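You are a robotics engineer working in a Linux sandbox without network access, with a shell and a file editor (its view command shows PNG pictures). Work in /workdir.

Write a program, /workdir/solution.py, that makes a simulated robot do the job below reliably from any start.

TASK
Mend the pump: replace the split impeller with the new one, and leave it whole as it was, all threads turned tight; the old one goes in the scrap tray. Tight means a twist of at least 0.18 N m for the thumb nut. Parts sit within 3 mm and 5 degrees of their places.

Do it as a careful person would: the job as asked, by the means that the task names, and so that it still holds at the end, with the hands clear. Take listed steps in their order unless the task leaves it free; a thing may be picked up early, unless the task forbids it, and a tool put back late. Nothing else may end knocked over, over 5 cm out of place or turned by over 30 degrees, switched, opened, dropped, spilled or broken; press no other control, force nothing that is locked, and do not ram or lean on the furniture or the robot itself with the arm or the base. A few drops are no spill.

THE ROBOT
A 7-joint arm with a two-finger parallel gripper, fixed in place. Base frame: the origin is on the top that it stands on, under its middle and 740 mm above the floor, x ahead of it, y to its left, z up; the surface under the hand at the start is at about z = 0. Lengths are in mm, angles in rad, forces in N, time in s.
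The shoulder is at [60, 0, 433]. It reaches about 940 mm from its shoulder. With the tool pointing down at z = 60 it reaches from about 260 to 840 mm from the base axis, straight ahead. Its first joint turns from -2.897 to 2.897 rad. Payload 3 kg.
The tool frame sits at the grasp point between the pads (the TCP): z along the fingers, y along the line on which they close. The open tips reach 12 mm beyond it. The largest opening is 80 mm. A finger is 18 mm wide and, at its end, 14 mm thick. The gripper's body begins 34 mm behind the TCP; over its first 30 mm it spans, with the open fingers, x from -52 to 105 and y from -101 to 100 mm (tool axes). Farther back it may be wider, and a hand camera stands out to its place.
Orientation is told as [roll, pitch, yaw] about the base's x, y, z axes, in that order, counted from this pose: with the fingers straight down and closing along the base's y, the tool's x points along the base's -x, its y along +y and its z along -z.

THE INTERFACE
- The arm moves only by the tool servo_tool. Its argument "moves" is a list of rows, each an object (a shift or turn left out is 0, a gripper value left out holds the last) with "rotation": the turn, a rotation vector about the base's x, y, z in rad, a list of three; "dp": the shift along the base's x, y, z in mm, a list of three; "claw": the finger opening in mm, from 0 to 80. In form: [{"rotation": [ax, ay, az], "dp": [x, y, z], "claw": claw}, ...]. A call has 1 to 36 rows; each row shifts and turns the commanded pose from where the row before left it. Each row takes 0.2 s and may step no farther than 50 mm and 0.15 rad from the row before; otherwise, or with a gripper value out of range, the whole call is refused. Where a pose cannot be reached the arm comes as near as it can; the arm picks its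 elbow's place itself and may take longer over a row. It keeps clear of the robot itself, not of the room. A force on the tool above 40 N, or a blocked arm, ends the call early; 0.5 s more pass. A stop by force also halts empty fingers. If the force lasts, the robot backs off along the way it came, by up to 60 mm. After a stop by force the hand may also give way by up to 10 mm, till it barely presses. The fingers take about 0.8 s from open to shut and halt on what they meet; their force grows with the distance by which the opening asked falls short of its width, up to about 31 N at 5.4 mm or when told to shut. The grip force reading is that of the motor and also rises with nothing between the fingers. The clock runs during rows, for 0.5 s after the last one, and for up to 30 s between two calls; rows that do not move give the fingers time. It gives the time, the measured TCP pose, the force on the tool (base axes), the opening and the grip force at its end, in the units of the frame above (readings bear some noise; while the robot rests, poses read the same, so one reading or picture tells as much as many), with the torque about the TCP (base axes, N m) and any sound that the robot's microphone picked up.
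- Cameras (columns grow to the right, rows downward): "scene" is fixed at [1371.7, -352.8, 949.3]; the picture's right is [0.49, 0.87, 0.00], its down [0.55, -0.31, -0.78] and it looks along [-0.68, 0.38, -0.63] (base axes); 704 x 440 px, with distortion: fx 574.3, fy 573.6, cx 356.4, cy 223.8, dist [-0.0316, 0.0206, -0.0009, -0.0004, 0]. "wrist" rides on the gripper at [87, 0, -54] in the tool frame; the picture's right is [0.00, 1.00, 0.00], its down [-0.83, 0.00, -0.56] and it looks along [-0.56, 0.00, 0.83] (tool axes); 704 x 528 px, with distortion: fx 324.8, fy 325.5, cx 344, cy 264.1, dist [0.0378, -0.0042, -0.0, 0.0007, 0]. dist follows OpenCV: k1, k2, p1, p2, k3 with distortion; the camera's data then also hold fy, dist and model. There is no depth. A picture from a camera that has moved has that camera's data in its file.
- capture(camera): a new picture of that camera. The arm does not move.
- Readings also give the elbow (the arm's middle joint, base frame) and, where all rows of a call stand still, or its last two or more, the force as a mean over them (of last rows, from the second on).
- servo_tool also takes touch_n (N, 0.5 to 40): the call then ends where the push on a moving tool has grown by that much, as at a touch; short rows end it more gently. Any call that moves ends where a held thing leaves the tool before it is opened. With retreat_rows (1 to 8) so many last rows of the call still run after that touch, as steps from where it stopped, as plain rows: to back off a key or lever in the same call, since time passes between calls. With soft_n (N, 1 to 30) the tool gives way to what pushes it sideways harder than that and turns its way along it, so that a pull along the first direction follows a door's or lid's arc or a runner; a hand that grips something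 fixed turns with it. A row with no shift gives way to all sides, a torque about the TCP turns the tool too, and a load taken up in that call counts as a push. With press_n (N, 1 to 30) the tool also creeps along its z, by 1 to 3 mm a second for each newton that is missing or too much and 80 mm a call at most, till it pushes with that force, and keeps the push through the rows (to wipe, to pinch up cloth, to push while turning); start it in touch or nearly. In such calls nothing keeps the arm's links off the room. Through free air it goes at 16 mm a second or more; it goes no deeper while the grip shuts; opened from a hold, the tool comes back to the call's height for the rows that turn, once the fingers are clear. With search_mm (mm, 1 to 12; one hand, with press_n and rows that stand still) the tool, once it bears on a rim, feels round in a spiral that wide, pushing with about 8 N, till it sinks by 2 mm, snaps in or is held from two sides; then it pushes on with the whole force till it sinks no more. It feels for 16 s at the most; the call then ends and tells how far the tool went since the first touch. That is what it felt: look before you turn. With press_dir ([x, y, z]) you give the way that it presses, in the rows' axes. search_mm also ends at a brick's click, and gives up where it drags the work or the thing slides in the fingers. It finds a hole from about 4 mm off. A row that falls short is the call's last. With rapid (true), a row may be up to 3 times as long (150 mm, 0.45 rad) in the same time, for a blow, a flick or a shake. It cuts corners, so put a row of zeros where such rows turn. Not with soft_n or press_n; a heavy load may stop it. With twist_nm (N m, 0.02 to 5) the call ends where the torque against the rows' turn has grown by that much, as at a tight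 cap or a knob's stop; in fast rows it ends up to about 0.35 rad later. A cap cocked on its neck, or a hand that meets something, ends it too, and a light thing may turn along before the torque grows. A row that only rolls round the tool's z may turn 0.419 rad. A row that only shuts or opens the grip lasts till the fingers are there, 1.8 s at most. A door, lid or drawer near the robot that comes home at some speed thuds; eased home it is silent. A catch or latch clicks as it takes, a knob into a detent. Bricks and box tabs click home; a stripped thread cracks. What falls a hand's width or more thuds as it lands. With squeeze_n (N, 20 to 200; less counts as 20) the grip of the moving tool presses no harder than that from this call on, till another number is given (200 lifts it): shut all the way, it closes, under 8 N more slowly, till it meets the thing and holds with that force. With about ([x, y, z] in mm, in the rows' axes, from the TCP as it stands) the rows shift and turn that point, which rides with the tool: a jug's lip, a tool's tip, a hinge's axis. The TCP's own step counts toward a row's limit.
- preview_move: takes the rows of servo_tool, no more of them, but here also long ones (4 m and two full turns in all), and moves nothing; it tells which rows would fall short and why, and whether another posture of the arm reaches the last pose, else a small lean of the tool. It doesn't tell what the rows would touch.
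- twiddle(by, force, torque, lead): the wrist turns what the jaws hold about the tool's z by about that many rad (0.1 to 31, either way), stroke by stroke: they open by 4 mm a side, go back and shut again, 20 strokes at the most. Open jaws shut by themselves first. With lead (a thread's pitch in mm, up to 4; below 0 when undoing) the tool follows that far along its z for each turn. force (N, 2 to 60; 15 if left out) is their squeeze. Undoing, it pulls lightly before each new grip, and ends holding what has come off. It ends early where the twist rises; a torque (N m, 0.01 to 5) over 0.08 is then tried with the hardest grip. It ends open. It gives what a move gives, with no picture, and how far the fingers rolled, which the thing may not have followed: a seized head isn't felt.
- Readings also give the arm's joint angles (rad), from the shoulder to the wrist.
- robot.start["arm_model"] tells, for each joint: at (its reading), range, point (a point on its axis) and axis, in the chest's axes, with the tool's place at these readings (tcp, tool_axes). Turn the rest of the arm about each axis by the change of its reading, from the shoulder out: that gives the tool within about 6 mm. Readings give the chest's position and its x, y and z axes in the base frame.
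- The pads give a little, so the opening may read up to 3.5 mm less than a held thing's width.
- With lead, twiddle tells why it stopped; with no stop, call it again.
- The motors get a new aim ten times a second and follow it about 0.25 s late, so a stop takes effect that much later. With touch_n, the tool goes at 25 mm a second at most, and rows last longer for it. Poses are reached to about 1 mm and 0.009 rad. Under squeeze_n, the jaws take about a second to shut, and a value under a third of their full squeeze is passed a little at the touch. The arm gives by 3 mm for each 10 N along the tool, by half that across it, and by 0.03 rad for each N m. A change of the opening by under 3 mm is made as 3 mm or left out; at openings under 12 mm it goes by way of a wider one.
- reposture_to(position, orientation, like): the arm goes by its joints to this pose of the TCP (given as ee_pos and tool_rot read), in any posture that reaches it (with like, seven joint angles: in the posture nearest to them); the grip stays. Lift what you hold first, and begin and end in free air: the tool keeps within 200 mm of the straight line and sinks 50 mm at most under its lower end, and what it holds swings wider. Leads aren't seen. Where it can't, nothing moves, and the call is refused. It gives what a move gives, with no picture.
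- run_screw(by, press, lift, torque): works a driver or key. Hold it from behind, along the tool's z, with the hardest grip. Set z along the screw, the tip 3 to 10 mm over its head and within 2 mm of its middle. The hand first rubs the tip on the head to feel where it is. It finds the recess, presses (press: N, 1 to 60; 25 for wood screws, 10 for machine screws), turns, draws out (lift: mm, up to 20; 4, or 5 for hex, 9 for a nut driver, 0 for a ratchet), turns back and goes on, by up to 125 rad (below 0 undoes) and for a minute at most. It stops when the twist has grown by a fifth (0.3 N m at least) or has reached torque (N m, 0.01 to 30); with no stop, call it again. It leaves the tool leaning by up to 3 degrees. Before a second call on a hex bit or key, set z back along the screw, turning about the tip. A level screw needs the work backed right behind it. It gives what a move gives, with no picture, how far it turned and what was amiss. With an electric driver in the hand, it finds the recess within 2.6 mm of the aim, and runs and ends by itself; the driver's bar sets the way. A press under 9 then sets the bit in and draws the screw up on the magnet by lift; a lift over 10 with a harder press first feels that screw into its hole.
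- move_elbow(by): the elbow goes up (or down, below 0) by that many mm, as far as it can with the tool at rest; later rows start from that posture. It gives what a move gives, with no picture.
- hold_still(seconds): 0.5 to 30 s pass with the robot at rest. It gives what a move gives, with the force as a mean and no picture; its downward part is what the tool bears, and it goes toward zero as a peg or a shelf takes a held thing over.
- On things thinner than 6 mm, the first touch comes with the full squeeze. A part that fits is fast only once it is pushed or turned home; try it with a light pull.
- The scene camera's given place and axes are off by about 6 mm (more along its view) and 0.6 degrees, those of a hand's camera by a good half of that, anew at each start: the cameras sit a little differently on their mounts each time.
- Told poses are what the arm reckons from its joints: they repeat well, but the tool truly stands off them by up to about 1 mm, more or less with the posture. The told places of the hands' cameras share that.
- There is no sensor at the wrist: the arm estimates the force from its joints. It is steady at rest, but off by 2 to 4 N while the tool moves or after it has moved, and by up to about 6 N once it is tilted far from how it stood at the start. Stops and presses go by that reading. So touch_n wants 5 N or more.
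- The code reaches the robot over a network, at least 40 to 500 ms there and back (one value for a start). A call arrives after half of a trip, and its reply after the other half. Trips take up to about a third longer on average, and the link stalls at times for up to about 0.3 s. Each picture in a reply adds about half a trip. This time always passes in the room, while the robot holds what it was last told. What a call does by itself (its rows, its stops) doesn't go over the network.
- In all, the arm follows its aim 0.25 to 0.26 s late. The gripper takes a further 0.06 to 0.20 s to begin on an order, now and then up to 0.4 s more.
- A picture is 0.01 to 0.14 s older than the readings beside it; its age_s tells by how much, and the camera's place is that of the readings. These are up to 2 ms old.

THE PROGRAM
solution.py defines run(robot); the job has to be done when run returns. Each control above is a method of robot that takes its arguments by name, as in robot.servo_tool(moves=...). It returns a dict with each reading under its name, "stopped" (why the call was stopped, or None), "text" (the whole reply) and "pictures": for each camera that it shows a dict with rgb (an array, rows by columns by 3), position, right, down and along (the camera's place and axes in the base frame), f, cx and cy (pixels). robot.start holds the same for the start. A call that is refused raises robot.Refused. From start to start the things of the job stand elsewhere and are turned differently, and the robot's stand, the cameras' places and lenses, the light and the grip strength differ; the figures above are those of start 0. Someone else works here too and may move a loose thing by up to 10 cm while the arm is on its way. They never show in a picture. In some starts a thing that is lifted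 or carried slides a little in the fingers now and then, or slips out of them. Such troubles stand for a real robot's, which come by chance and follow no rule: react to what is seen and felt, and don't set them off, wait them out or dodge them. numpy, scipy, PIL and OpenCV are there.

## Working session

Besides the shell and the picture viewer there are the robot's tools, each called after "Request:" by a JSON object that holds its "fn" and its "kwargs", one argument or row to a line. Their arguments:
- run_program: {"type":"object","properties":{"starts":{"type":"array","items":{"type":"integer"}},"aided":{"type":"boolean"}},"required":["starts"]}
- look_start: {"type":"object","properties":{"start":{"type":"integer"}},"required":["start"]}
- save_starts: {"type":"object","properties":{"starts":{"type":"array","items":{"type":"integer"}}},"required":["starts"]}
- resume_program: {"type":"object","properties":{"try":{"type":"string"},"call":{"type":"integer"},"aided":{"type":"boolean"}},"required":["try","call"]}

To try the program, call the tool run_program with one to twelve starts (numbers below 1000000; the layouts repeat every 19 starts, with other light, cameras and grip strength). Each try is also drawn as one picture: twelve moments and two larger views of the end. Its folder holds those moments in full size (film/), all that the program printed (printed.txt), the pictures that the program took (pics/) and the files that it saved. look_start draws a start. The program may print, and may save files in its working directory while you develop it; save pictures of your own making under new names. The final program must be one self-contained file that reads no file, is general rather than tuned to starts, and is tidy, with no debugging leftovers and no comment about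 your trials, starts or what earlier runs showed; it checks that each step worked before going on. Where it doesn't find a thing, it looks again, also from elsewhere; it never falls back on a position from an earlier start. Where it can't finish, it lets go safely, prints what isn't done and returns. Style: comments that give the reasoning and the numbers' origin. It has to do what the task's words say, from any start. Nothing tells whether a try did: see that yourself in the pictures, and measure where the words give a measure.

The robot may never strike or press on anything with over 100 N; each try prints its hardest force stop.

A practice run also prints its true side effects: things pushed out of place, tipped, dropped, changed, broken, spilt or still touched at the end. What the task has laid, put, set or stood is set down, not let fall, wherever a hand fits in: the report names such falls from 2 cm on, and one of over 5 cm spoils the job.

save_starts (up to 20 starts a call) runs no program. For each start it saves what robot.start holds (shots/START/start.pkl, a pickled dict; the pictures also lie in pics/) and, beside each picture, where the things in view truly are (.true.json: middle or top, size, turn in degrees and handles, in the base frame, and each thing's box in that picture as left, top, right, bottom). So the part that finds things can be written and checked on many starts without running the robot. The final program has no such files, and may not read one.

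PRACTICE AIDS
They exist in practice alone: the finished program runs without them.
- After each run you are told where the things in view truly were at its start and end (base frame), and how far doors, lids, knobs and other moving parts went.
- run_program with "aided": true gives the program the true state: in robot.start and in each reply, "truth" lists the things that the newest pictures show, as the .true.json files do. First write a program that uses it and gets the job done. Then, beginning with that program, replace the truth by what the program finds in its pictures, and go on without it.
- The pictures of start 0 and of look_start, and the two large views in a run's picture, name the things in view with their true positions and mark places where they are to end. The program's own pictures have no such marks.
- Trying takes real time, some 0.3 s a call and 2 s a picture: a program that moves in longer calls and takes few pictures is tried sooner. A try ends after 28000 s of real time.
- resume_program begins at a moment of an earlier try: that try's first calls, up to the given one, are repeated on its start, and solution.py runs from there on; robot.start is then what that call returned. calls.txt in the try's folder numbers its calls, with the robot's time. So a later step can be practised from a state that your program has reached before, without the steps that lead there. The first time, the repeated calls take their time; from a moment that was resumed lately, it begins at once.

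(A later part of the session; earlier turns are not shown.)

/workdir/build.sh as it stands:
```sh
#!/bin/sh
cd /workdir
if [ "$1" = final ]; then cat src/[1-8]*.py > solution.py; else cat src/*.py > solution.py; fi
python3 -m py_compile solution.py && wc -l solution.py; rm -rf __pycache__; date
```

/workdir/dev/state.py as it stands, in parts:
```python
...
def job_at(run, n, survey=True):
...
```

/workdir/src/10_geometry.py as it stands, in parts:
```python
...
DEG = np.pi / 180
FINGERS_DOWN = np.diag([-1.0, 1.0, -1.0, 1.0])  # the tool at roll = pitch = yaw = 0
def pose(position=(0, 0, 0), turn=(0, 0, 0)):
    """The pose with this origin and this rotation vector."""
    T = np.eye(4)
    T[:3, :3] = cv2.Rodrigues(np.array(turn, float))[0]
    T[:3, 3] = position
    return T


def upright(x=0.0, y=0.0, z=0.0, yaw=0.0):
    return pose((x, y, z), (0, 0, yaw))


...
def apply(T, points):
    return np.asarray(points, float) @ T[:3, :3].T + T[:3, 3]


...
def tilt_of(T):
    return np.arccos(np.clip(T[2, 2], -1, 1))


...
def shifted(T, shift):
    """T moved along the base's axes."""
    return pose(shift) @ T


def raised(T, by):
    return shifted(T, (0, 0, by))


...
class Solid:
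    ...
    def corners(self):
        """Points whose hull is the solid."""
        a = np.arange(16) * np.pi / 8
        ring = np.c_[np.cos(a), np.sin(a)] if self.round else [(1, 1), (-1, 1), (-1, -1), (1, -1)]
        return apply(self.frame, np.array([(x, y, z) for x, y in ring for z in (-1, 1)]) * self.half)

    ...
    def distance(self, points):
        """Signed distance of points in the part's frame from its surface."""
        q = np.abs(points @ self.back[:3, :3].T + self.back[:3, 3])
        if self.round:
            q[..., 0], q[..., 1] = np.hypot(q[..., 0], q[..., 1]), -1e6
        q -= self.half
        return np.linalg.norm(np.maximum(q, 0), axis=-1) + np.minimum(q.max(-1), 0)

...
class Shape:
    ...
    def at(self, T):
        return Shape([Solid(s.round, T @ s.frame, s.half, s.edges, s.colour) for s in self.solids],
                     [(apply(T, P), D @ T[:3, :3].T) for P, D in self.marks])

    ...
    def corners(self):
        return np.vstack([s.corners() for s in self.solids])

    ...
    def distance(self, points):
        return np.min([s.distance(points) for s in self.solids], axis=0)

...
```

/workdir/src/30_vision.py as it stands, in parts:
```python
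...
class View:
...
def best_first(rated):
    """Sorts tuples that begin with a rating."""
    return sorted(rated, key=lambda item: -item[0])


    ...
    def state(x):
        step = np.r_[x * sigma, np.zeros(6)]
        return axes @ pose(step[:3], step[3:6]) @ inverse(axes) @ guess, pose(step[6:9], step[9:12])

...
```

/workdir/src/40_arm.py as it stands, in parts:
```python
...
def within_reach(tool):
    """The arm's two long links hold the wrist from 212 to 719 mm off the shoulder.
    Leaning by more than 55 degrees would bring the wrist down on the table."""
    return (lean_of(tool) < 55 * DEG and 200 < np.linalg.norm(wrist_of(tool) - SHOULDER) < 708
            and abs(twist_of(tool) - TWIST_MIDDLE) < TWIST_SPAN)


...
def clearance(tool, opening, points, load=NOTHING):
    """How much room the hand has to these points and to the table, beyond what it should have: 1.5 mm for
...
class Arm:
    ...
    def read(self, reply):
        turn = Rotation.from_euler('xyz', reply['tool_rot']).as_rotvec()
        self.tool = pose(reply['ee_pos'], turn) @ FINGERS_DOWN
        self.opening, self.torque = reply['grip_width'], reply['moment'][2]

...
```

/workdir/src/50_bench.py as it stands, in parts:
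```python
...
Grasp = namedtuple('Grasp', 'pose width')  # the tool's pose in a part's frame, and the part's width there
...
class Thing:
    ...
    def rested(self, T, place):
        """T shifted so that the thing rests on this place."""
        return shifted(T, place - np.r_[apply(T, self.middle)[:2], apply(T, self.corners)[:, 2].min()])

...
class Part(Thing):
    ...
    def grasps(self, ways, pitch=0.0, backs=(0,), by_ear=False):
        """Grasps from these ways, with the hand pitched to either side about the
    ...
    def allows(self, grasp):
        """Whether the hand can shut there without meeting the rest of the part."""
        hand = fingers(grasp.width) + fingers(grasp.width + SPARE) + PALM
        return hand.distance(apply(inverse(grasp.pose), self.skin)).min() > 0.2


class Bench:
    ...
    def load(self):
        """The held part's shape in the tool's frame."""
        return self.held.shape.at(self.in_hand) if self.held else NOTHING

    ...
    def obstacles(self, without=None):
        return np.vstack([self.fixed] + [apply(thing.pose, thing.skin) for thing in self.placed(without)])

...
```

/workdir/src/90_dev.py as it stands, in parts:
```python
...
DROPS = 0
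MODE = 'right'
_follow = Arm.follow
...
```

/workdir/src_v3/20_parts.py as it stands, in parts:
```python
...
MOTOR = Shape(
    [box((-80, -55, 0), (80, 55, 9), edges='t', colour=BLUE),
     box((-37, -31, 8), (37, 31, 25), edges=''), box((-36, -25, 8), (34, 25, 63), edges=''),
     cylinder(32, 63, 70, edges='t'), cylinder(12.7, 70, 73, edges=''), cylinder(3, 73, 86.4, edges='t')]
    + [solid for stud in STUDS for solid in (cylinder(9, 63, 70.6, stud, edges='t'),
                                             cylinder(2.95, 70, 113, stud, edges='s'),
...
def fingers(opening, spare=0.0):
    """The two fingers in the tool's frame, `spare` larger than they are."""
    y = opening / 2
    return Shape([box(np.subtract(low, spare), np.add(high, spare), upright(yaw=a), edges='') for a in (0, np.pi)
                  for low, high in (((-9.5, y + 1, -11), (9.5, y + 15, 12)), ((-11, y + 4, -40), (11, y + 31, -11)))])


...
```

```bash
cd /workdir; for f in $(grep -l "held thing left" runs/*/log.txt); do echo "== $f"; grep -n -B3 -A0 "held thing left" $f | cut -c1-170; grep -A60 "held thing left" $f | grep SPOT | head -2 | cut -c1-200; done 2>/dev/null | head -120; grep -c "passed its limit" runs/02[1-7]*/log.txt runs/033*/log.txt | grep -v ":0"
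```

```text
== runs/017_start0/log.txt
300-    choose_goal(new impeller) -> [549.6 144.5  73.1] yaw 59.4 tilt 0.1
301-    offer(new impeller, [ 0. -0. 73.] yaw 60.0 tilt 0.0) call 171 t 333.3
302-      carry(new impeller, [549.6 144.5  73.1] yaw 59.4 tilt 0.1, 20.40) call 171 t 333.3
303:        >172  14 [129.2  88.3  84. ]  -> [444.5, 69.0, 159.7] [-0.005, -0.007, 0.923] w 0.0 F [-0.7, -0.8, 0.0] Mz 0.14 q3 -0.276 q7 -0.958 ## stopped in row 6: the h
304:        !! TROUBLE the arm did not get where it was sent (stopped in row 6: the held thing left the tool; the commanded pose is now the measured one)
== runs/019_start1/log.txt
163-      park(thumb nut) call 99 t 262.3
164-        choose_goal(thumb nut) -> [ 55. 505.   0.] yaw 160.0 tilt 0.0
165-        carry(thumb nut, [ 55. 505.   0.] yaw 160.0 tilt 0.0, 50) call 99 t 262.3
166:          >100  13 [-112.1 -123.4  -72.2]  -> [56.6, 504.9, 173.6] [0.002, 0.005, -2.04] w 0.0 F [0.7, 2.3, -0.3] Mz 0.02 q3 0.609 q7 -2.257 ## heard: thud ## stopped
167:          !! TROUBLE the arm did not get where it was sent (stopped in row 8: the held thing left the tool; the commanded pose is now the measured one)
== runs/024_start17/log.txt
473-    swing(thumb nut) -> (-0.82,2.39)
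474-    offer(thumb nut, [ 28.3  28.3 102. ] yaw 128.6 tilt 0.0) call 245 t 491.7
475-      carry(thumb nut, [127.9 478.6 102.4] yaw -141.3 tilt 0.0, 24.50) call 245 t 491.7
476:        >246  27 [-163.3  136.1  117.4]  -> [267.9, 372.0, 156.8] [0.0, 0.003, 2.124] w 0.0 F [3.0, 1.7, -1.9] Mz 0.11 q3 0.112 q7 -0.967 ## heard: thud ## stopped in
477:        !! TROUBLE the arm did not get where it was sent (stopped in row 10: the held thing left the tool; the commanded pose is now the measured one)
  SPOT thumb nut views 4 fallen True -> True [283.1 354.3  -0.7] yaw -0.0 tilt 0.0 cpu 3.5 | T [283.0, 354.0, 16.0] yaw 121.0 tilt 0 | T [295.0, 445.0, 16.0] yaw -59.0 tilt 0
== runs/024_start25/log.txt
225-      ~fit 0.74 moved [0.3 0.2 0.4] [-0.   0.  -0.1]
226-      >128  3 [-0.2  0.4  1.2]  -> [551.2, 144.0, 92.1] [-0.002, -0.002, -2.803] w 68.6 F [-0.8, -0.3, 0.6] Mz -0.09 q3 -0.005 q7 -3.208
227-    >129  1 [0. 0. 0.]  -> [551.2, 144.0, 92.1] [-0.007, 0.003, -2.806] w 50.6 F [0.0, -1.0, 0.9] Mz -0.06 q3 0.002 q7 -3.211
228:    >130  13 [ 0.   0.  50.5] {'touch_n': 16} -> [550.4, 143.5, 114.3] [-0.004, 0.0, -2.808] w 0.0 F [0.5, -0.5, -0.4] Mz -0.15 q3 -0.021 q7 -3.229 ## stopped in row 
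  SPOT pump chamber views 4 fallen True -> True [550.6 144.2  69.5] yaw -0.4 tilt 0.0 cpu 35.0 | T [557.0, 146.0, 83.0] yaw 0.0 tilt 0
== runs/026_start43/log.txt
477-  seat(inlet cover, [ 0.  0. 96.] yaw 0.0 tilt 0.0) call 233 t 482.5
478-    offer(inlet cover, [ 0.  0. 96.] yaw 0.0 tilt 0.0) call 233 t 482.5
479-      carry(inlet cover, [357.1 421.   96.1] yaw 45.2 tilt 0.0, 30.50) call 233 t 482.5
480:        >234  25 [-23.1 185.7 116.9]  -> [380.9, 308.7, 146.3] [0.005, 0.0, 1.309] w 0.0 F [0.6, -0.1, -0.2] Mz 0.16 q3 0.159 q7 -0.407 ## heard: thud ## stopped in r
481:        !! TROUBLE the arm did not get where it was sent (stopped in row 14: the held thing left the tool; the commanded pose is now the measured one)
  SPOT inlet cover views 4 fallen True -> True [381.7 282.9   5.4] yaw 116.4 tilt 179.6 cpu 10.9 | T [381.0, 283.0, 11.0] yaw 26.0 tilt 0
  SPOT inlet cover views 4 fallen True -> True [381.6 282.9  -0.5] yaw 26.4 tilt 0.0 cpu 12.5 | T [381.0, 283.0, 11.0] yaw 26.0 tilt 0
== runs/027_start54/log.txt
426-  seat(inlet cover, [ 0.  0. 96.] yaw -0.0 tilt 0.0) call 214 t 466.7
427-    offer(inlet cover, [ 0.  0. 96.] yaw -0.0 tilt 0.0) call 214 t 466.7
428-      carry(inlet cover, [550.8  92.9  95.8] yaw 0.1 tilt 0.0, 30.50) call 214 t 466.7
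429:        >215  29 [165.9  -2.9 117. ]  -> [383.8, 95.5, 141.1] [0.002, -0.003, 0.26] w 0.0 F [1.2, 0.1, 0.2] Mz -0.04 q3 -0.061 q7 -0.136 ## stopped in row 8: the held
430:        !! TROUBLE the arm did not get where it was sent (stopped in row 8: the held thing left the tool; the commanded pose is now the measured one)
--
705-    swing(thumb nut) -> (-0.82,2.39)
706-    offer(thumb nut, [-28.3 -28.3 102. ] yaw 84.4 tilt 0.0) call 374 t 765.7
707-      carry(thumb nut, [522.2  64.6 101.5] yaw 84.6 tilt 0.0, 24.50) call 374 t 765.7
708:        >375  25 [-28.7 108.3 117.3]  -> [549.9, -38.0, 156.6] [0.007, 0.0, 1.121] w 0.0 F [1.6, 0.3, 0.5] Mz 0.03 q3 0.023 q7 -1.189 ## heard: thud ## stopped in row
709:        !! TROUBLE the arm did not get where it was sent (stopped in row 10: the held thing left the tool; the commanded pose is now the measured one)
--
955-      preview every row is in reach
956-    choose_goal(.) -> [542.8 -53.6   6. ] yaw 36.1 tilt 45.0
957-    carry(thumb nut, [542.8 -53.6   6. ] yaw 36.1 tilt 45.0, 70) call 483 t 1006.2
958:      >484  14 [ 2.3 -8.  72.9]  -> [554.0, -31.7, 38.1] [0.14, 0.054, 0.908] w 0.0 F [0.2, -0.4, 1.4] Mz 0.0 q3 0.162 q7 -0.82 ## stopped in row 1: the held thing le
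959:      !! TROUBLE the arm did not get where it was sent (stopped in row 1: the held thing left the tool; the commanded pose is now the measured one)
  SPOT inlet cover views 4 fallen True -> True [384.3  94.9  -0.6] yaw -60.1 tilt 0.0 cpu 9.8 | T [384.0, 96.0, 11.0] yaw -60.0 tilt 0
  SPOT thumb nut views 4 fallen True -> True [507.8  -7.3  31.7] yaw 180.0 tilt 179.0 cpu 3.2 | T [578.0, 123.0, 118.0] yaw 168.0 tilt 0 | T [508.0, -6.0, 16.0] yaw -109.0 tilt 180
== runs/027_start64/log.txt
1182-      preview every row is in reach
1183-    choose_goal(.) -> [486.4  97.2  18.4] yaw -63.6 tilt 100.0
1184-    carry(thumb nut, [486.4  97.2  18.4] yaw -63.6 tilt 100.0, 70) call 553 t 1141.5
1185:      >554  29 [  1.9 -47.1  48.5]  -> [485.0, 119.0, 100.3] [0.433, 0.152, -0.34] w 0.0 F [0.8, 1.2, 1.2] Mz -0.11 q3 0.744 q7 0.148 ## stopped in row 16: the held 
1186:      !! TROUBLE the arm did not get where it was sent (stopped in row 16: the held thing left the tool; the commanded pose is now the measured one)
--
1223-      preview every row is in reach
1224-    choose_goal(.) -> [497.9 103.2   1.5] yaw 40.0 tilt 10.0
1225-    carry(thumb nut, [497.9 103.2   1.5] yaw 40.0 tilt 10.0, 70) call 577 t 1195.9
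1226:      >578  27 [-82.2   2.8  78.4]  -> [545.6, 103.2, 109.5] [0.284, 0.131, 0.138] w 0.0 F [1.8, 0.0, 0.2] Mz -0.01 q3 0.504 q7 -0.045 ## heard: thud ## stopped in r
1227:      !! TROUBLE the arm did not get where it was sent (stopped in row 15: the held thing left the tool; the commanded pose is now the measured one)
  SPOT thumb nut views 4 fallen True -> True [548.  113.5   8.5] yaw -19.9 tilt 77.8 cpu 3.0 | T [563.0, 108.0, 12.0] yaw -99.0 tilt 79 | T [335.0, 246.0, 16.0] yaw -158.0 tilt 0
== runs/033_start136/log.txt
688-    preview every row is in reach
689-  choose_goal(.) -> [295. 445.   0.] yaw 100.0 tilt 0.0
690-  carry(thumb nut, [295. 445.   0.] yaw 100.0 tilt 0.0, 70) call 356 t 814.4
691:    >357  26 [-13.3 -19.4  77.8]  -> [297.8, 444.8, 108.2] [0.125, -0.34, 1.614] w 0.0 F [-0.3, 2.0, 0.0] Mz 0.25 q3 0.424 q7 -1.593 ## stopped in row 20: the held th
692:    !! TROUBLE the arm did not get where it was sent (stopped in row 20: the held thing left the tool; the commanded pose is now the measured one)
  SPOT thumb nut views 4 fallen True -> True [298.8 502.7  32.7] yaw 180.0 tilt 179.4 cpu 4.1 | T [299.0, 502.0, 16.0] yaw -34.0 tilt 180 | T [145.0, 451.0, 118.0] yaw 45.0 tilt 0
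== runs/033_start168/log.txt
291-    >159  3 [-0.1 -0.1  0.6]  -> [549.1, -46.1, 29.6] [0.004, 0.0, 1.051] w 43.4 F [-0.8, 1.2, 1.1] Mz 0.19 q3 -0.073 q7 -1.431
292-  >160  1 [0. 0. 0.]  -> [549.1, -46.1, 29.6] [0.004, 0.0, 1.042] w 24.8 F [0.2, 1.7, 1.2] Mz 0.22 q3 -0.073 q7 -1.426
293-  >161  3 [ 0.  0. 10.] {'touch_n': 16} -> [548.8, -46.1, 39.3] [0.004, 0.0, 1.042] w 24.8 F [0.7, 1.3, -1.1] Mz 0.07 q3 -0.082 q7 -1.419
294:>162  19 [ 66.2  66.1 135.7]  -> [548.4, -45.6, 135.1] [0.004, 0.0, 1.042] w 0.0 F [0.7, 3.1, -0.3] Mz 0.06 q3 -0.223 q7 -1.365 ## stopped in row 6: the held thing le
  SPOT thumb nut views 4 fallen True -> True [548.  -44.9  -0.4] yaw -140.0 tilt 0.0 cpu 4.8 | T [549.0, -45.0, 16.0] yaw 51.0 tilt 0 | T [522.0, 66.0, 118.0] yaw 0.0 tilt 0
runs/022_start4/log.txt:2
runs/022_start6/log.txt:2
runs/026_start46/log.txt:14
runs/026_start48/log.txt:14
```

```bash
cd /workdir; ls runs/027_start65 | grep -v "^v" ; cat runs/027_start65/printed.txt | head -20; grep -n "TEST DROP\|TROUBLE\|SPOT\|heard" runs/027_start65/log.txt | cut -c1-200 | head -30; python3 - <<'EOF'
import pickle,glob
last={}
for f in sorted(glob.glob('/workdir/runs/027_start65/v*.pkl')):
    d=pickle.load(open(f,'rb'))
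    for t in d['truth'] or []:
        if 'reel' in t['name']:
            key=tuple(t.get('centre',[]))
            if key not in last: last[key]=1; print(f[-8:],t)
EOF
cat shots/*/pics/*scene.true.json 2>/dev/null | grep -o '"name": "[a-z ]*"' | sort | uniq -c
```

```text
calls.txt
film
film.png
log.txt
pics
printed.txt
solution.py
TEST DROP thumb nut [335. 195. 154.]
! carry test drop
TEST DROP pump chamber [517. 172. 163.]
! carry test drop
TEST DROP new impeller [490. 286. 160.]
! carry test drop
The pump is mended.
24:  SPOT scrap tray views 8 fallen False -> True [682.4 251.2  -1.1] yaw 79.4 tilt 0.0 cpu 2.0 | T [683.0, 250.0, 15.0] yaw -99.0 tilt 0
25:  SPOT new impeller views 8 fallen False -> True [481.7 299.9  -0.5] yaw 12.5 tilt 0.0 cpu 2.3 | T [482.0, 300.0, 11.0] yaw 132.0 tilt 0
160:      >97  1 [0. 0. 0.]  -> [335.1, 195.3, 154.5] [0.002, -0.002, 2.335] w 31.0 F [-0.9, -1.2, 1.6] Mz -0.03 q3 0.382 q7 -1.395 ## heard: thud
162:      TEST DROP thumb nut at [335.1 195.3 154.5]
163:      !! TROUBLE test drop
176:  SPOT thumb nut views 4 fallen True -> True [335.4 194.4  -0.7] yaw -0.0 tilt 0.0 cpu 3.3 | T [501.0, 56.0, 16.0] yaw -158.0 tilt 0 | T [335.0, 195.0, 16.0] yaw -160.0 tilt 0
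242:      TEST DROP pump chamber at [517.3 172.1 162.7]
243:      !! TROUBLE test drop
256:  SPOT pump chamber views 4 fallen True -> True [550.4 -71.9  -0.1] yaw 52.3 tilt 0.0 cpu 23.4 | T [554.0, -66.0, 13.0] yaw 52.0 tilt 0
347:      >180  1 [0. 0. 0.]  -> [489.9, 285.8, 160.4] [-0.004, 0.173, 1.249] w 18.8 F [-0.7, -0.8, -0.3] Mz -0.05 q3 0.534 q7 -0.213 ## heard: thud
349:      TEST DROP new impeller at [489.9 285.8 160.4]
350:      !! TROUBLE test drop
363:  SPOT new impeller views 4 fallen True -> True [489.7 285.   -0.7] yaw 9.1 tilt 0.0 cpu 9.5 | T [490.0, 285.0, 11.0] yaw 129.0 tilt 0
v005.pkl {'name': 'purple cotton reel', 'centre': [680.0, -55.0, 28.0], 'size': [30.0, 30.0, 55.0], 'yaw': -1.0, 'tilt': 0, 'foot_top_z': [0.0, 55.0]}
v005.pkl {'name': 'green cotton reel', 'centre': [320.0, -135.0, 28.0], 'size': [30.0, 30.0, 55.0], 'yaw': -3.0, 'tilt': 0, 'foot_top_z': [0.0, 55.0]}
v025.pkl {'name': 'purple cotton reel', 'centre': [715.0, -96.0, 28.0], 'size': [30.0, 30.0, 55.0], 'yaw': -3.0, 'tilt': 0, 'foot_top_z': [0.0, 55.0]}
     51 "name": "green cotton reel"
    119 "name": "inlet cover"
    119 "name": "new impeller"
    119 "name": "pump chamber"
     66 "name": "pump leaflet"
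     58 "name": "purple cotton reel"
    160 "name": "scrap tray"
     45 "name": "split impeller"
    238 "name": "thumb nut"
```

```bash
cd /workdir; grep -n "LOOK\|TEST DROP\|^take_off\|  park\|search" runs/027_start65/log.txt | cut -c1-150 | sed -n 9,60p; python3 - <<'EOF'
import pickle,glob
for f in sorted(glob.glob('/workdir/runs/027_start65/v*.pkl'))[:34]:
    d=pickle.load(open(f,'rb'))
    print(f[-8:], d['tool'][:3,3].round(), [(t['name'][:6],t['centre'][:2]) for t in d['truth'] or [] if 'purple' in t['name'] or 'chamber' in t['name']])
EOF
```

```text
26:take_off(thumb nut) call 16 t 34.5
32:      LOOK 9 (call 19) T: thumb nut [528.0, 223.0] z [102.0, 134.0] yaw 0.0 tilt 0
38:      LOOK 10 (call 24) T: thumb nut [528.0, 223.0] z [102.0, 134.0] yaw 0.0 tilt 0
81:  park(thumb nut) call 52 t 133.2
85:      LOOK 11 (call 54) T: thumb nut [500.0, 55.0] z [71.0, 104.0] yaw -158.0 tilt 1
98:        LOOK 12 (call 59) T: thumb nut [501.0, 56.0] z [0.0, 32.0] yaw -158.0 tilt 0
101:take_off(thumb nut) call 59 t 145.1
107:      LOOK 13 (call 62) T: thumb nut [472.0, 167.0] z [102.0, 134.0] yaw 0.0 tilt 0
112:      LOOK 14 (call 66) T: thumb nut [472.0, 167.0] z [102.0, 134.0] yaw 0.0 tilt 0
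156:  park(thumb nut) call 95 t 238.9
162:      TEST DROP thumb nut at [335.1 195.3 154.5]
167:search(thumb nut) call 100 t 248.1
169:  LOOK 15 (call 102) T: thumb nut [335.0, 195.0] z [0.0, 32.0] yaw -160.0 tilt 0
171:  LOOK 16 (call 104) T: thumb nut [335.0, 195.0] z [0.0, 32.0] yaw -160.0 tilt 0
173:  LOOK 17 (call 106) T: thumb nut [335.0, 195.0] z [0.0, 32.0] yaw -160.0 tilt 0
175:  LOOK 18 (call 108) T: thumb nut [335.0, 195.0] z [0.0, 32.0] yaw -160.0 tilt 0
182:take_off(thumb nut) call 108 t 265.6
183:take_off(inlet cover) call 108 t 265.6
189:      LOOK 19 (call 111) T: inlet cover [500.0, 195.0] z [96.0, 117.0] yaw 0.0 tilt 0
194:      LOOK 20 (call 115) T: inlet cover [500.0, 195.0] z [96.0, 117.0] yaw 0.0 tilt 0
199:  park(inlet cover) call 118 t 283.2
203:      LOOK 21 (call 120) T: inlet cover [405.0, 55.0] z [69.0, 91.0] yaw 0.0 tilt 0
216:        LOOK 22 (call 125) T: inlet cover [405.0, 55.0] z [0.0, 21.0] yaw 0.0 tilt 0
219:take_off(pump chamber) call 125 t 294.8
225:      LOOK 23 (call 128) T: split impeller [500.0, 195.0] z [73.0, 95.0] yaw 0.0 tilt 0
231:      LOOK 24 (call 133) T: split impeller [500.0, 195.0] z [73.0, 95.0] yaw 0.0 tilt 0
236:  park(pump chamber) call 136 t 311.2
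242:      TEST DROP pump chamber at [517.3 172.1 162.7]
247:search(pump chamber) call 141 t 319.4
249:  LOOK 25 (call 143) T: split impeller [500.0, 195.0] z [73.0, 95.0] yaw 0.0 tilt 0
251:  LOOK 26 (call 145) T: split impeller [500.0, 195.0] z [73.0, 95.0] yaw 0.0 tilt 0
253:  LOOK 27 (call 147) T: split impeller [500.0, 195.0] z [73.0, 95.0] yaw 0.0 tilt 0
255:  LOOK 28 (call 149) T: split impeller [500.0, 195.0] z [73.0, 95.0] yaw 0.0 tilt 0
270:take_off(pump chamber) call 149 t 337.6
277:      LOOK 29 (call 152) T: split impeller [500.0, 195.0] z [73.0, 95.0] yaw 0.0 tilt 0
283:      LOOK 30 (call 157) T: split impeller [500.0, 195.0] z [73.0, 95.0] yaw 0.0 tilt 0
292:      LOOK 31 (call 162) T: split impeller [683.0, 252.0] z [73.0, 95.0] yaw 0.0 tilt 0
310:        LOOK 32 (call 167) T: split impeller [686.0, 253.0] z [4.0, 26.0] yaw 1.0 tilt 0
324:      LOOK 33 (call 170) T: new impeller [482.0, 300.0] z [0.0, 22.0] yaw 132.0 tilt 0
332:      LOOK 34 (call 173) T: new impeller [482.0, 300.0] z [0.0, 22.0] yaw 132.0 tilt 0
343:  park(new impeller) call 178 t 407.6
349:      TEST DROP new impeller at [489.9 285.8 160.4]
354:search(new impeller) call 183 t 416.8
356:  LOOK 35 (call 185) T: new impeller [490.0, 285.0] z [0.0, 22.0] yaw 129.0 tilt 0
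358:  LOOK 36 (call 187) T: new impeller [490.0, 285.0] z [0.0, 22.0] yaw 129.0 tilt 0
360:  LOOK 37 (call 189) T: new impeller [490.0, 285.0] z [0.0, 22.0] yaw 129.0 tilt 0
362:  LOOK 38 (call 191) T: new impeller [490.0, 285.0] z [0.0, 22.0] yaw 129.0 tilt 0
379:      LOOK 39 (call 194) T: new impeller [490.0, 285.0] z [0.0, 22.0] yaw 129.0 tilt 0
387:      LOOK 40 (call 197) T: new impeller [490.0, 285.0] z [0.0, 22.0] yaw 129.0 tilt 0
398:  park(new impeller) call 202 t 467.4
402:      LOOK 41 (call 204) T: new impeller [606.0, 60.0] z [71.0, 93.0] yaw 120.0 tilt 0
418:        LOOK 42 (call 209) T: new impeller [605.0, 60.0] z [0.0, 22.0] yaw 120.0 tilt 0
v001.pkl [436. 171. 380.] [('pump c', [507.0, 195.0])]
v002.pkl [434. 170. 381.] [('pump c', [507.0, 195.0])]
v003.pkl [435. 170. 380.] [('pump c', [507.0, 195.0])]
v004.pkl [435. 170. 380.] [('pump c', [507.0, 195.0])]
v005.pkl [500. 194. 215.] [('pump c', [507.0, 195.0]), ('purple', [680.0, -55.0])]
v006.pkl [500. 196. 215.] [('pump c', [507.0, 195.0]), ('purple', [680.0, -55.0])]
v007.pkl [500. 195. 215.] [('pump c', [507.0, 195.0]), ('purple', [680.0, -55.0])]
v008.pkl [500. 194. 215.] [('pump c', [507.0, 195.0]), ('purple', [680.0, -55.0])]
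v009.pkl [528. 223. 176.] [('pump c', [507.0, 195.0]), ('purple', [680.0, -55.0])]
v010.pkl [528. 222. 131.] [('pump c', [507.0, 195.0]), ('purple', [680.0, -55.0])]
v011.pkl [500.  55. 100.] [('pump c', [507.0, 195.0]), ('purple', [680.0, -55.0])]
v012.pkl [500.  55.  74.] [('pump c', [507.0, 195.0]), ('purple', [680.0, -55.0])]
v013.pkl [471. 166. 177.] [('pump c', [507.0, 195.0]), ('purple', [680.0, -55.0])]
v014.pkl [472. 166. 131.] [('pump c', [507.0, 195.0]), ('purple', [680.0, -55.0])]
v015.pkl [335. 195. 180.] [('pump c', [507.0, 195.0])]
v016.pkl [335. 195. 181.] [('pump c', [507.0, 195.0])]
v017.pkl [335. 195. 180.] [('pump c', [507.0, 195.0])]
v018.pkl [335. 195. 180.] [('pump c', [507.0, 195.0])]
v019.pkl [499. 194. 161.] [('pump c', [507.0, 195.0]), ('purple', [680.0, -55.0])]
v020.pkl [499. 195. 117.] [('pump c', [507.0, 195.0]), ('purple', [680.0, -55.0])]
v021.pkl [404.  55.  90.] [('pump c', [507.0, 195.0]), ('purple', [680.0, -55.0])]
v022.pkl [404.  54.  66.] [('pump c', [507.0, 195.0]), ('purple', [680.0, -55.0])]
v023.pkl [499. 195. 138.] [('pump c', [507.0, 195.0]), ('purple', [680.0, -55.0])]
v024.pkl [499. 195.  92.] [('pump c', [507.0, 195.0]), ('purple', [680.0, -55.0])]
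v025.pkl [515. 170. 180.] [('pump c', [554.0, -66.0]), ('purple', [715.0, -96.0])]
v026.pkl [515. 170. 180.] [('pump c', [554.0, -66.0]), ('purple', [715.0, -96.0])]
v027.pkl [514. 170. 180.] [('pump c', [554.0, -66.0]), ('purple', [715.0, -96.0])]
v028.pkl [516. 170. 180.] [('pump c', [554.0, -66.0]), ('purple', [715.0, -96.0])]
v029.pkl [499. 194. 144.] [('pump c', [554.0, -66.0]), ('purple', [715.0, -96.0])]
v030.pkl [501. 195.  99.] [('pump c', [554.0, -66.0]), ('purple', [715.0, -96.0])]
v031.pkl [684. 252. 100.] [('pump c', [554.0, -66.0]), ('purple', [715.0, -96.0])]
v032.pkl [687. 252.  75.] [('pump c', [554.0, -66.0]), ('purple', [715.0, -96.0])]
v033.pkl [481. 301.  72.] [('pump c', [554.0, -66.0])]
v034.pkl [483. 300.  28.] [('pump c', [554.0, -66.0])]
```

```bash
cd /workdir; cat > dev/study.py <<'EOF'
exec(open('/workdir/dev/state.py').read())
import sys, re
from scipy.spatial import cKDTree
rng = np.random.default_rng(int(sys.argv[1]))
class FakeArm:
    def can_reach(self, tool):
        return True
def sample(job, part):
    while True:
        r, a = 125 * np.sqrt(rng.random()), rng.uniform(0, 6.3)
        local = np.array([r * np.cos(a), r * np.sin(a), 0])
        floor = 9 if abs(local[0]) < 80 and abs(local[1]) < 55 else 0
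        tilt = rng.choice([0, 0, 78, 78, 78, 180] if part in job.nuts else [0, 0, 0, 55, 125])
        T = part.rested(upright(yaw=rng.uniform(0, 6.3)) @ pose(turn=(0, tilt * DEG, 0)), apply(job.pump, local + (0, 0, floor)))
        if part.shape.at(raised(T, 1.5)).distance(job.obstacles(part)).min() > 0 and MOTOR.at(job.pump).distance(apply(raised(T, 1), part.skin)).min() > 0: return T, tilt, local + (0, 0, floor)
def room(tool, opening, points, floor):
    if not within_reach(tool): return -100
    r = 12
    for up in (0, 22):
        r = min(r, clearance(raised(tool, up), opening, points))
        if r < floor: break
    return r
def existing(part, points, spare=17, backs=None, sides=(0,), floor=-5):
    tilt = tilt_of(part.pose)
    for pitch in sorted(np.arange(0, 181, 5) * DEG, key=lambda p: abs(p - tilt)):
        if abs(pitch - tilt) < 55 * DEG:
            for g in part.grasps(range(0, 360, 10), pitch, backs or ((0, 3, 6) if tilt > 45 * DEG else (0,))):
                for side in sides:
                    h = Grasp(g.pose @ upright(side), g.width)
                    if room(part.pose @ h.pose, g.width + spare, points, floor) > floor and part.allows(h): return True
    return False
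def pushes(part, points, bite=8, floor=-5, sides=(0,)):
    skin = apply(part.pose, part.skin); top = skin[:, 2].max(); aim = skin[skin[:, 2] > top - bite].mean(0); aim[2] = top - bite
    tall = cKDTree(points[points[:, 2] > 30][:, :2]); near = points[np.linalg.norm(points - aim, axis=1) < 130]
    ways = []
    for heading in np.arange(0, 360, 20) * DEG:
        way = np.array([np.cos(heading), np.sin(heading), 0]); run = 0
        while run < 60 and (not len(near) or part.shape.at(shifted(part.pose, way * (run + 10) + (0, 0, 2))).distance(near).min() > -1): run += 10
        for r in {run, min(run, 30)}:
            ways.append((tall.query((aim + way * r)[:2])[0] - tall.query(aim[:2])[0], way, r))
    for gain, way, run in best_first(ways):
        if gain < 5: break
        for pitch in (0, 15, -15, 30, -30):
            for yaw in range(0, 360, 15):
                R = upright(yaw=yaw * DEG) @ pose(turn=(0, pitch * DEG, 0)) @ FINGERS_DOWN
                tip = apply(R, (0, 0, 12)); tip[2] = apply(R, fingers(0).corners())[:, 2].min()
                for side in sides:
                    T = shifted(R, aim - tip + side * np.cross(way, (0, 0, 1)))
                    if not within_reach(T): break
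                    while fingers(0).at(T).distance(skin).min() < 3: T = shifted(T, -3 * way)
                    if all(room(shifted(T, way * s), 0, points, floor) > floor for s in (0, run / 2, run)): return f'{gain:.0f}/{run}/p{pitch}'
    return None
runs = sorted(glob.glob('/workdir/runs/02[67]_start*')); rng.shuffle(runs); seen = set()
for run in runs:
    layout = int(run.split('start')[1]) % 19
    if layout in seen: continue
    seen.add(layout); run = run.split('/')[-1]; job = job_at(run, 12)
    for k in range(8):
        part = job.nuts[0] if k < 6 else job.new
        for t in job.nuts + [job.cover, job.chamber, job.old]: t.pose, t.lost = job.pump @ t.seat, k >= 6
        job.held = None
        part.pose, tilt, local = sample(job, part); points = job.obstacles(part); points = points[np.linalg.norm(points - part.pose[:3, 3], axis=1) < 330]
        t = time.time(); A = existing(part, points)
        out = '' if A else f'B {existing(part, points, 8, (0, 4, 8), (0, 6, -6), -7)} D {pushes(part, points)} D7 {pushes(part, points, 6, -7, (0, 8, -8))}'
        print(run, part.name, tilt, local.round(), 'A', A, out, f'{time.time() - t:.0f}s', flush=True)
EOF
export OMP_NUM_THREADS=1; nohup python3 dev/study.py 1 > dev/study1.txt 2>&1 &
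nohup python3 dev/study.py 2 > dev/study2.txt 2>&1 &
sed -i "s/^MODE = 'right'/MODE = ''/" src/90_dev.py; ./build.sh; sleep 90; cat dev/study1.txt dev/study2.txt
```

```text
1729 solution.py
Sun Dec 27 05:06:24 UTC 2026
026_start41 thumb nut 78 [-66.  19.   9.] A True  5s
026_start41 thumb nut 0 [-66.   6.   9.] A True  3s
026_start41 thumb nut 0 [ -18. -121.    0.] A True  0s
026_start41 thumb nut 78 [78. 32.  9.] A False B False D 22/30/p-30 D7 39/60/p30 36s
026_start41 thumb nut 78 [ -45. -104.    0.] A True  0s
027_start64 thumb nut 180 [ 98. -19.   0.] A True  2s
027_start64 thumb nut 78 [-31.  44.   9.] A False B True D 45/60/p-30 D7 56/60/p-30 53s
027_start64 thumb nut 180 [  20. -116.    0.] A True  0s
027_start64 thumb nut 0 [-29. -81.   0.] A True  2s
027_start64 thumb nut 180 [-70. -92.   0.] A True  0s
027_start64 thumb nut 78 [-74. -51.   9.] A True  1s
027_start64 new impeller 125 [-88. -78.   0.] A True  2s
027_start64 new impeller 55 [-30. -83.   0.] A True  3s
```

Request:
{"fn": "run_program", "kwargs": {
  "starts": [1000,1001,1002,1003,1004,1005,1006,1007,1008,1009,1010,1011]
}}

```text
start 1000: the program ran to its end; ended at 794 s after 367 calls; force stops 0; side effects: none; picture: runs/034_start1000/film.png
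truly, at the start (base frame, mm): new impeller middle [516.0, 199.0, 11.0], turned -76.0 degrees; pump chamber middle [457.0, 95.0, 83.0], turned 0.0 degrees; inlet cover middle [450.0, 95.0, 106.0], turned 0.0 degrees; thumb nut middle [478.0, 123.0, 118.0], turned 0.0 degrees; thumb nut middle [422.0, 67.0, 118.0], turned 0.0 degrees; split impeller middle [450.0, 95.0, 84.0], turned 0.0 degrees; scrap tray top [700.0, 155.0, 4.0], turned 0.0 degrees; purple cotton reel middle [630.0, -155.0, 28.0], turned -1.0 degrees; green cotton reel middle [270.0, -235.0, 28.0], turned -3.0 degrees
truly, at the end (base frame, mm): new impeller middle [450.0, 95.0, 84.0], turned -120.0 degrees; pump chamber middle [456.0, 96.0, 83.0], turned 0.0 degrees; inlet cover middle [450.0, 95.0, 106.0], turned -1.0 degrees; thumb nut middle [478.0, 123.0, 118.0], turned -108.0 degrees; thumb nut middle [422.0, 67.0, 118.0], turned -72.0 degrees; split impeller middle [700.0, 155.0, 15.0], turned 20.0 degrees; scrap tray top [700.0, 155.0, 4.0], turned 0.0 degrees; pump leaflet middle [373.0, 379.0, 133.0], turned 9.0 degrees; scrap tray middle [700.0, 155.0, 15.0], turned 0.0 degrees; purple cotton reel middle [630.0, -155.0, 28.0], turned -1.0 degrees
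The pump is mended.

start 1001: the program ran to its end; ended at 713 s after 366 calls; force stops 0; side effects: none; picture: runs/034_start1001/film.png
truly, at the start (base frame, mm): new impeller middle [444.0, 456.0, 11.0], turned 76.0 degrees; pump chamber middle [362.0, 355.0, 83.0], turned 45.0 degrees; inlet cover middle [357.0, 350.0, 106.0], turned 45.0 degrees; thumb nut middle [357.0, 390.0, 118.0], turned 45.0 degrees; thumb nut middle [357.0, 310.0, 118.0], turned 45.0 degrees; scrap tray top [491.0, 569.0, 4.0], turned 45.0 degrees; pump leaflet middle [186.0, 610.0, 133.0], turned 48.0 degrees
truly, at the end (base frame, mm): new impeller middle [357.0, 350.0, 84.0], turned 105.0 degrees; pump chamber middle [362.0, 355.0, 83.0], turned 45.0 degrees; inlet cover middle [357.0, 350.0, 106.0], turned 45.0 degrees; thumb nut middle [357.0, 390.0, 118.0], turned -98.0 degrees; thumb nut middle [357.0, 310.0, 118.0], turned -68.0 degrees; split impeller middle [490.0, 568.0, 15.0], turned 40.0 degrees; scrap tray top [491.0, 569.0, 4.0], turned 45.0 degrees; pump leaflet middle [186.0, 610.0, 133.0], turned 48.0 degrees; scrap tray middle [491.0, 569.0, 15.0], turned 45.0 degrees; purple cotton reel middle [661.0, 301.0, 28.0], turned 44.0 degrees
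The pump is mended.

start 1002: the program ran to its end; ended at 794 s after 368 calls; force stops 0; side effects: none; picture: runs/034_start1002/film.png
truly, at the start (base frame, mm): new impeller middle [621.0, 107.0, 11.0], turned -60.0 degrees; pump chamber middle [507.0, 145.0, 83.0], turned 0.0 degrees; inlet cover middle [500.0, 145.0, 106.0], turned 0.0 degrees; thumb nut middle [528.0, 173.0, 118.0], turned 0.0 degrees; thumb nut middle [472.0, 117.0, 118.0], turned 0.0 degrees; split impeller middle [500.0, 145.0, 84.0], turned 0.0 degrees; scrap tray top [683.0, -16.0, 4.0], turned -178.0 degrees; pump leaflet middle [566.0, 320.0, 133.0], turned -1.0 degrees
truly, at the end (base frame, mm): new impeller middle [500.0, 145.0, 84.0], turned -120.0 degrees; pump chamber middle [507.0, 145.0, 83.0], turned 0.0 degrees; inlet cover middle [499.0, 144.0, 106.0], turned 0.0 degrees; thumb nut middle [528.0, 173.0, 118.0], turned -83.0 degrees; thumb nut middle [472.0, 117.0, 118.0], turned -160.0 degrees; split impeller middle [684.0, -13.0, 15.0], turned -120.0 degrees; scrap tray top [683.0, -16.0, 4.0], turned -178.0 degrees; pump leaflet middle [566.0, 320.0, 133.0], turned -1.0 degrees; scrap tray middle [683.0, -16.0, 15.0], turned -178.0 degrees; purple cotton reel middle [680.0, -105.0, 28.0], turned -1.0 degrees
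The pump is mended.

start 1003: the program ran to its end; ended at 528 s after 209 calls; force stops 0; side effects: drain impeller is still touched; picture: runs/034_start1003/film.png
truly, at the start (base frame, mm): new impeller middle [493.0, 154.0, 11.0], turned 120.0 degrees; pump chamber middle [357.0, 145.0, 83.0], turned 0.0 degrees; inlet cover middle [350.0, 145.0, 106.0], turned 0.0 degrees; thumb nut middle [378.0, 173.0, 118.0], turned 0.0 degrees; thumb nut middle [322.0, 117.0, 118.0], turned 0.0 degrees; scrap tray top [489.0, 12.0, 4.0], turned 146.0 degrees; pump leaflet middle [427.0, 392.0, 133.0], turned -12.0 degrees; scrap tray middle [489.0, 12.0, 15.0], turned 146.0 degrees; purple cotton reel middle [530.0, -105.0, 28.0], turned -1.0 degrees
truly, at the end (base frame, mm): new impeller middle [55.0, 376.0, 284.0], turned -120.0 degrees; pump chamber middle [633.0, -80.0, 13.0], turned -60.0 degrees; inlet cover middle [655.0, 36.0, 11.0], turned -20.0 degrees; thumb nut middle [381.0, -86.0, 16.0], turned 178.0 degrees; thumb nut middle [591.0, 110.0, 16.0], turned -135.0 degrees; split impeller middle [489.0, 10.0, 15.0], turned -61.0 degrees; scrap tray top [489.0, 12.0, 4.0], turned 146.0 degrees; pump leaflet middle [427.0, 392.0, 133.0], turned -12.0 degrees
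! reach the fingers did not get round the inlet cover
! carry the arm did not get where it was sent (out of reach)
! carry the arm did not get where it was sent (out of reach)
! carry the arm did not get where it was sent (out of reach)
! carry the arm did not get where it was sent (out of reach)
! carry the arm did not get where it was sent (out of reach)
! carry the arm did not get where it was sent (out of reach)
! carry the arm did not get where it was sent (out of reach)
! carry the arm did not get where it was sent (out of reach)
! carry the arm did not get where it was sent (out of reach)
! carry the arm did not get where it was sent (out of reach)
! carry the arm did not get where it was sent (out of reach)
! carry the arm did not get where it was sent (out of reach)
Stopped, because the arm did not get where it was sent (out of reach). Not done: fit the new impeller; fit the pump chamber; fit the inlet cover; fit the thumb nut; fit the thumb nut; see that the pump is whole
! carry the arm did not get where it was sent (out of reach)
Not done: put down the last part, because the arm did not get where it was sent (out of reach)

start 1004: the program ran to its end; ended at 791 s after 371 calls; force stops 0; side effects: none; picture: runs/034_start1004/film.png
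truly, at the start (base frame, mm): new impeller middle [655.0, 200.0, 11.0], turned -121.0 degrees; pump chamber middle [557.0, 95.0, 83.0], turned 0.0 degrees; inlet cover middle [550.0, 95.0, 106.0], turned 0.0 degrees; thumb nut middle [578.0, 123.0, 118.0], turned 0.0 degrees; thumb nut middle [522.0, 66.0, 118.0], turned 0.0 degrees; split impeller middle [550.0, 95.0, 84.0], turned 0.0 degrees; scrap tray top [800.0, 155.0, 4.0], turned 0.0 degrees; green cotton reel middle [370.0, -235.0, 28.0], turned -3.0 degrees; purple cotton reel middle [730.0, -155.0, 28.0], turned -1.0 degrees
truly, at the end (base frame, mm): new impeller middle [550.0, 94.0, 84.0], turned -121.0 degrees; pump chamber middle [557.0, 95.0, 83.0], turned 0.0 degrees; inlet cover middle [551.0, 95.0, 106.0], turned -1.0 degrees; thumb nut middle [578.0, 123.0, 118.0], turned -107.0 degrees; thumb nut middle [522.0, 66.0, 118.0], turned -135.0 degrees; split impeller middle [804.0, 162.0, 15.0], turned -1.0 degrees; scrap tray top [800.0, 155.0, 4.0], turned 0.0 degrees; pump leaflet middle [621.0, 400.0, 133.0], turned -2.0 degrees; scrap tray middle [800.0, 155.0, 15.0], turned 0.0 degrees; purple cotton reel middle [730.0, -155.0, 28.0], turned -1.0 degrees
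! pick the pump chamber is not between the fingers
The pump is mended.

start 1005: the program ran to its end; ended at 754 s after 357 calls; force stops 0; side effects: none; picture: runs/034_start1005/film.png
truly, at the start (base frame, mm): new impeller middle [266.0, 586.0, 11.0], turned 76.0 degrees; pump chamber middle [155.0, 457.0, 83.0], turned 90.0 degrees; inlet cover middle [155.0, 450.0, 106.0], turned 90.0 degrees; thumb nut middle [127.0, 478.0, 118.0], turned 90.0 degrees; thumb nut middle [183.0, 422.0, 118.0], turned 90.0 degrees; scrap tray top [95.0, 700.0, 4.0], turned 90.0 degrees; green cotton reel middle [485.0, 270.0, 28.0], turned 87.0 degrees; purple cotton reel middle [405.0, 630.0, 28.0], turned 89.0 degrees
truly, at the end (base frame, mm): new impeller middle [155.0, 450.0, 84.0], turned 90.0 degrees; pump chamber middle [155.0, 458.0, 83.0], turned 90.0 degrees; inlet cover middle [155.0, 451.0, 106.0], turned 90.0 degrees; thumb nut middle [127.0, 478.0, 118.0], turned -40.0 degrees; thumb nut middle [183.0, 422.0, 118.0], turned -9.0 degrees; split impeller middle [109.0, 701.0, 15.0], turned 119.0 degrees; scrap tray top [95.0, 700.0, 4.0], turned 90.0 degrees; pump leaflet middle [-75.0, 547.0, 133.0], turned 91.0 degrees; scrap tray middle [95.0, 700.0, 15.0], turned 90.0 degrees; purple cotton reel middle [405.0, 630.0, 28.0], turned 89.0 degrees
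The pump is mended.

start 1006: the program ran to its end; ended at 748 s after 380 calls; force stops 0; side effects: none; picture: runs/034_start1006/film.png
truly, at the start (base frame, mm): new impeller middle [642.0, 43.0, 11.0], turned 16.0 degrees; pump chamber middle [457.0, 145.0, 83.0], turned 0.0 degrees; inlet cover middle [450.0, 145.0, 106.0], turned 0.0 degrees; thumb nut middle [478.0, 173.0, 118.0], turned 0.0 degrees; thumb nut middle [422.0, 117.0, 118.0], turned 0.0 degrees; split impeller middle [450.0, 145.0, 84.0], turned 0.0 degrees; scrap tray top [610.0, 216.0, 4.0], turned -57.0 degrees; purple cotton reel middle [630.0, -105.0, 28.0], turned -1.0 degrees; scrap tray middle [610.0, 216.0, 15.0], turned -57.0 degrees; green cotton reel middle [270.0, -185.0, 28.0], turned -3.0 degrees
truly, at the end (base frame, mm): new impeller middle [450.0, 145.0, 84.0], turned 60.0 degrees; pump chamber middle [457.0, 144.0, 83.0], turned 0.0 degrees; inlet cover middle [450.0, 144.0, 106.0], turned 0.0 degrees; thumb nut middle [478.0, 173.0, 118.0], turned -148.0 degrees; thumb nut middle [422.0, 117.0, 118.0], turned -126.0 degrees; split impeller middle [611.0, 216.0, 15.0], turned 0.0 degrees; scrap tray top [610.0, 216.0, 4.0], turned -57.0 degrees; scrap tray middle [610.0, 216.0, 15.0], turned -57.0 degrees; pump leaflet middle [536.0, 468.0, 133.0], turned 0.0 degrees; purple cotton reel middle [630.0, -105.0, 28.0], turned -1.0 degrees
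The pump is mended.

start 1007: the program ran to its end; ended at 750 s after 387 calls; force stops 0; side effects: none; picture: runs/034_start1007/film.png
truly, at the start (base frame, mm): new impeller middle [421.0, 57.0, 11.0], turned 112.0 degrees; pump chamber middle [557.0, 145.0, 83.0], turned 0.0 degrees; inlet cover middle [550.0, 145.0, 106.0], turned 0.0 degrees; thumb nut middle [578.0, 173.0, 118.0], turned 0.0 degrees; thumb nut middle [522.0, 116.0, 118.0], turned 0.0 degrees; scrap tray top [694.0, 194.0, 4.0], turned 112.0 degrees; pump leaflet middle [636.0, 463.0, 133.0], turned -2.0 degrees
truly, at the end (base frame, mm): new impeller middle [550.0, 145.0, 84.0], turned 120.0 degrees; pump chamber middle [558.0, 145.0, 83.0], turned 0.0 degrees; inlet cover middle [551.0, 145.0, 106.0], turned 0.0 degrees; thumb nut middle [578.0, 173.0, 118.0], turned -157.0 degrees; thumb nut middle [522.0, 116.0, 118.0], turned -98.0 degrees; split impeller middle [696.0, 192.0, 15.0], turned -1.0 degrees; scrap tray top [694.0, 194.0, 4.0], turned 112.0 degrees; scrap tray middle [694.0, 194.0, 15.0], turned 112.0 degrees; pump leaflet middle [636.0, 463.0, 133.0], turned -2.0 degrees; purple cotton reel middle [730.0, -105.0, 28.0], turned -1.0 degrees
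The pump is mended.

start 1008: the program ran to its end; ended at 930 s after 428 calls; force stops 0; side effects: none; picture: runs/034_start1008/film.png
truly, at the start (base frame, mm): new impeller middle [161.0, 731.0, 11.0], turned 164.0 degrees; pump chamber middle [195.0, 593.0, 83.0], turned -90.0 degrees; inlet cover middle [195.0, 600.0, 106.0], turned -90.0 degrees; thumb nut middle [223.0, 572.0, 118.0], turned -90.0 degrees; thumb nut middle [166.0, 628.0, 118.0], turned -90.0 degrees; scrap tray top [216.0, 437.0, 4.0], turned 94.0 degrees
truly, at the end (base frame, mm): new impeller middle [195.0, 600.0, 84.0], turned 91.0 degrees; pump chamber middle [195.0, 594.0, 83.0], turned -90.0 degrees; inlet cover middle [195.0, 600.0, 106.0], turned -90.0 degrees; thumb nut middle [223.0, 572.0, 118.0], turned -23.0 degrees; thumb nut middle [166.0, 628.0, 118.0], turned 170.0 degrees; split impeller middle [217.0, 437.0, 15.0], turned -100.0 degrees; scrap tray top [216.0, 437.0, 4.0], turned 94.0 degrees; pump leaflet middle [432.0, 709.0, 133.0], turned -84.0 degrees; scrap tray middle [216.0, 437.0, 15.0], turned 94.0 degrees
! carry the arm did not get where it was sent (stopped in row 3: the held thing lef
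! seat the new impeller does not go home
The pump is mended.

start 1009: the program ran to its end; ended at 714 s after 371 calls; force stops 0; side effects: none; picture: runs/034_start1009/film.png
truly, at the start (base frame, mm): new impeller middle [543.0, 120.0, 11.0], turned -51.0 degrees; pump chamber middle [457.0, 245.0, 83.0], turned 0.0 degrees; inlet cover middle [450.0, 245.0, 106.0], turned 0.0 degrees; thumb nut middle [478.0, 273.0, 118.0], turned 0.0 degrees; thumb nut middle [422.0, 217.0, 118.0], turned 0.0 degrees; scrap tray top [703.0, 223.0, 4.0], turned 164.0 degrees; pump leaflet middle [489.0, 534.0, 133.0], turned 6.0 degrees
truly, at the end (base frame, mm): new impeller middle [450.0, 245.0, 84.0], turned -1.0 degrees; pump chamber middle [457.0, 246.0, 83.0], turned 0.0 degrees; inlet cover middle [451.0, 245.0, 106.0], turned 0.0 degrees; thumb nut middle [478.0, 273.0, 118.0], turned 149.0 degrees; thumb nut middle [422.0, 217.0, 118.0], turned -107.0 degrees; split impeller middle [704.0, 223.0, 15.0], turned -20.0 degrees; scrap tray top [703.0, 223.0, 4.0], turned 164.0 degrees; pump leaflet middle [489.0, 534.0, 133.0], turned 6.0 degrees; scrap tray middle [703.0, 223.0, 15.0], turned 164.0 degrees; purple cotton reel middle [630.0, -5.0, 28.0], turned -1.0 degrees
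The pump is mended.

start 1010: the program ran to its end; ended at 793 s after 363 calls; force stops 0; side effects: none; picture: runs/034_start1010/film.png
truly, at the start (base frame, mm): new impeller middle [82.0, 553.0, 11.0], turned -170.0 degrees; pump chamber middle [150.0, 496.0, 83.0], turned 45.0 degrees; inlet cover middle [145.0, 491.0, 106.0], turned 45.0 degrees; thumb nut middle [145.0, 531.0, 118.0], turned 45.0 degrees; thumb nut middle [145.0, 451.0, 118.0], turned 45.0 degrees; scrap tray top [221.0, 657.0, 4.0], turned 91.0 degrees; purple cotton reel middle [449.0, 442.0, 28.0], turned 44.0 degrees; green cotton reel middle [251.0, 131.0, 28.0], turned 42.0 degrees
truly, at the end (base frame, mm): new impeller middle [145.0, 491.0, 84.0], turned 166.0 degrees; pump chamber middle [150.0, 496.0, 83.0], turned 45.0 degrees; inlet cover middle [145.0, 491.0, 106.0], turned 45.0 degrees; thumb nut middle [145.0, 531.0, 118.0], turned -67.0 degrees; thumb nut middle [145.0, 451.0, 118.0], turned -29.0 degrees; split impeller middle [223.0, 660.0, 15.0], turned 40.0 degrees; scrap tray top [221.0, 657.0, 4.0], turned 91.0 degrees; scrap tray middle [221.0, 657.0, 15.0], turned 91.0 degrees; pump leaflet middle [-9.0, 741.0, 133.0], turned 53.0 degrees; purple cotton reel middle [449.0, 442.0, 28.0], turned 44.0 degrees
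The pump is mended.

start 1011: the program ran to its end; ended at 738 s after 368 calls; force stops 0; side effects: none; picture: runs/034_start1011/film.png
truly, at the start (base frame, mm): new impeller middle [255.0, 562.0, 11.0], turned -81.0 degrees; pump chamber middle [185.0, 461.0, 83.0], turned 45.0 degrees; inlet cover middle [180.0, 456.0, 106.0], turned 45.0 degrees; thumb nut middle [180.0, 496.0, 118.0], turned 45.0 degrees; thumb nut middle [180.0, 416.0, 118.0], turned 45.0 degrees; scrap tray top [373.0, 506.0, 4.0], turned 91.0 degrees; pump leaflet middle [75.0, 655.0, 133.0], turned 60.0 degrees; scrap tray middle [373.0, 506.0, 15.0], turned 91.0 degrees
truly, at the end (base frame, mm): new impeller middle [180.0, 456.0, 84.0], turned -75.0 degrees; pump chamber middle [185.0, 462.0, 83.0], turned 45.0 degrees; inlet cover middle [180.0, 457.0, 106.0], turned 45.0 degrees; thumb nut middle [180.0, 496.0, 118.0], turned -138.0 degrees; thumb nut middle [180.0, 416.0, 118.0], turned -143.0 degrees; split impeller middle [375.0, 506.0, 15.0], turned 20.0 degrees; scrap tray top [373.0, 506.0, 4.0], turned 91.0 degrees; pump leaflet middle [75.0, 655.0, 133.0], turned 60.0 degrees; scrap tray middle [373.0, 506.0, 15.0], turned 91.0 degrees; purple cotton reel middle [484.0, 407.0, 28.0], turned 44.0 degrees
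The pump is mended.
```

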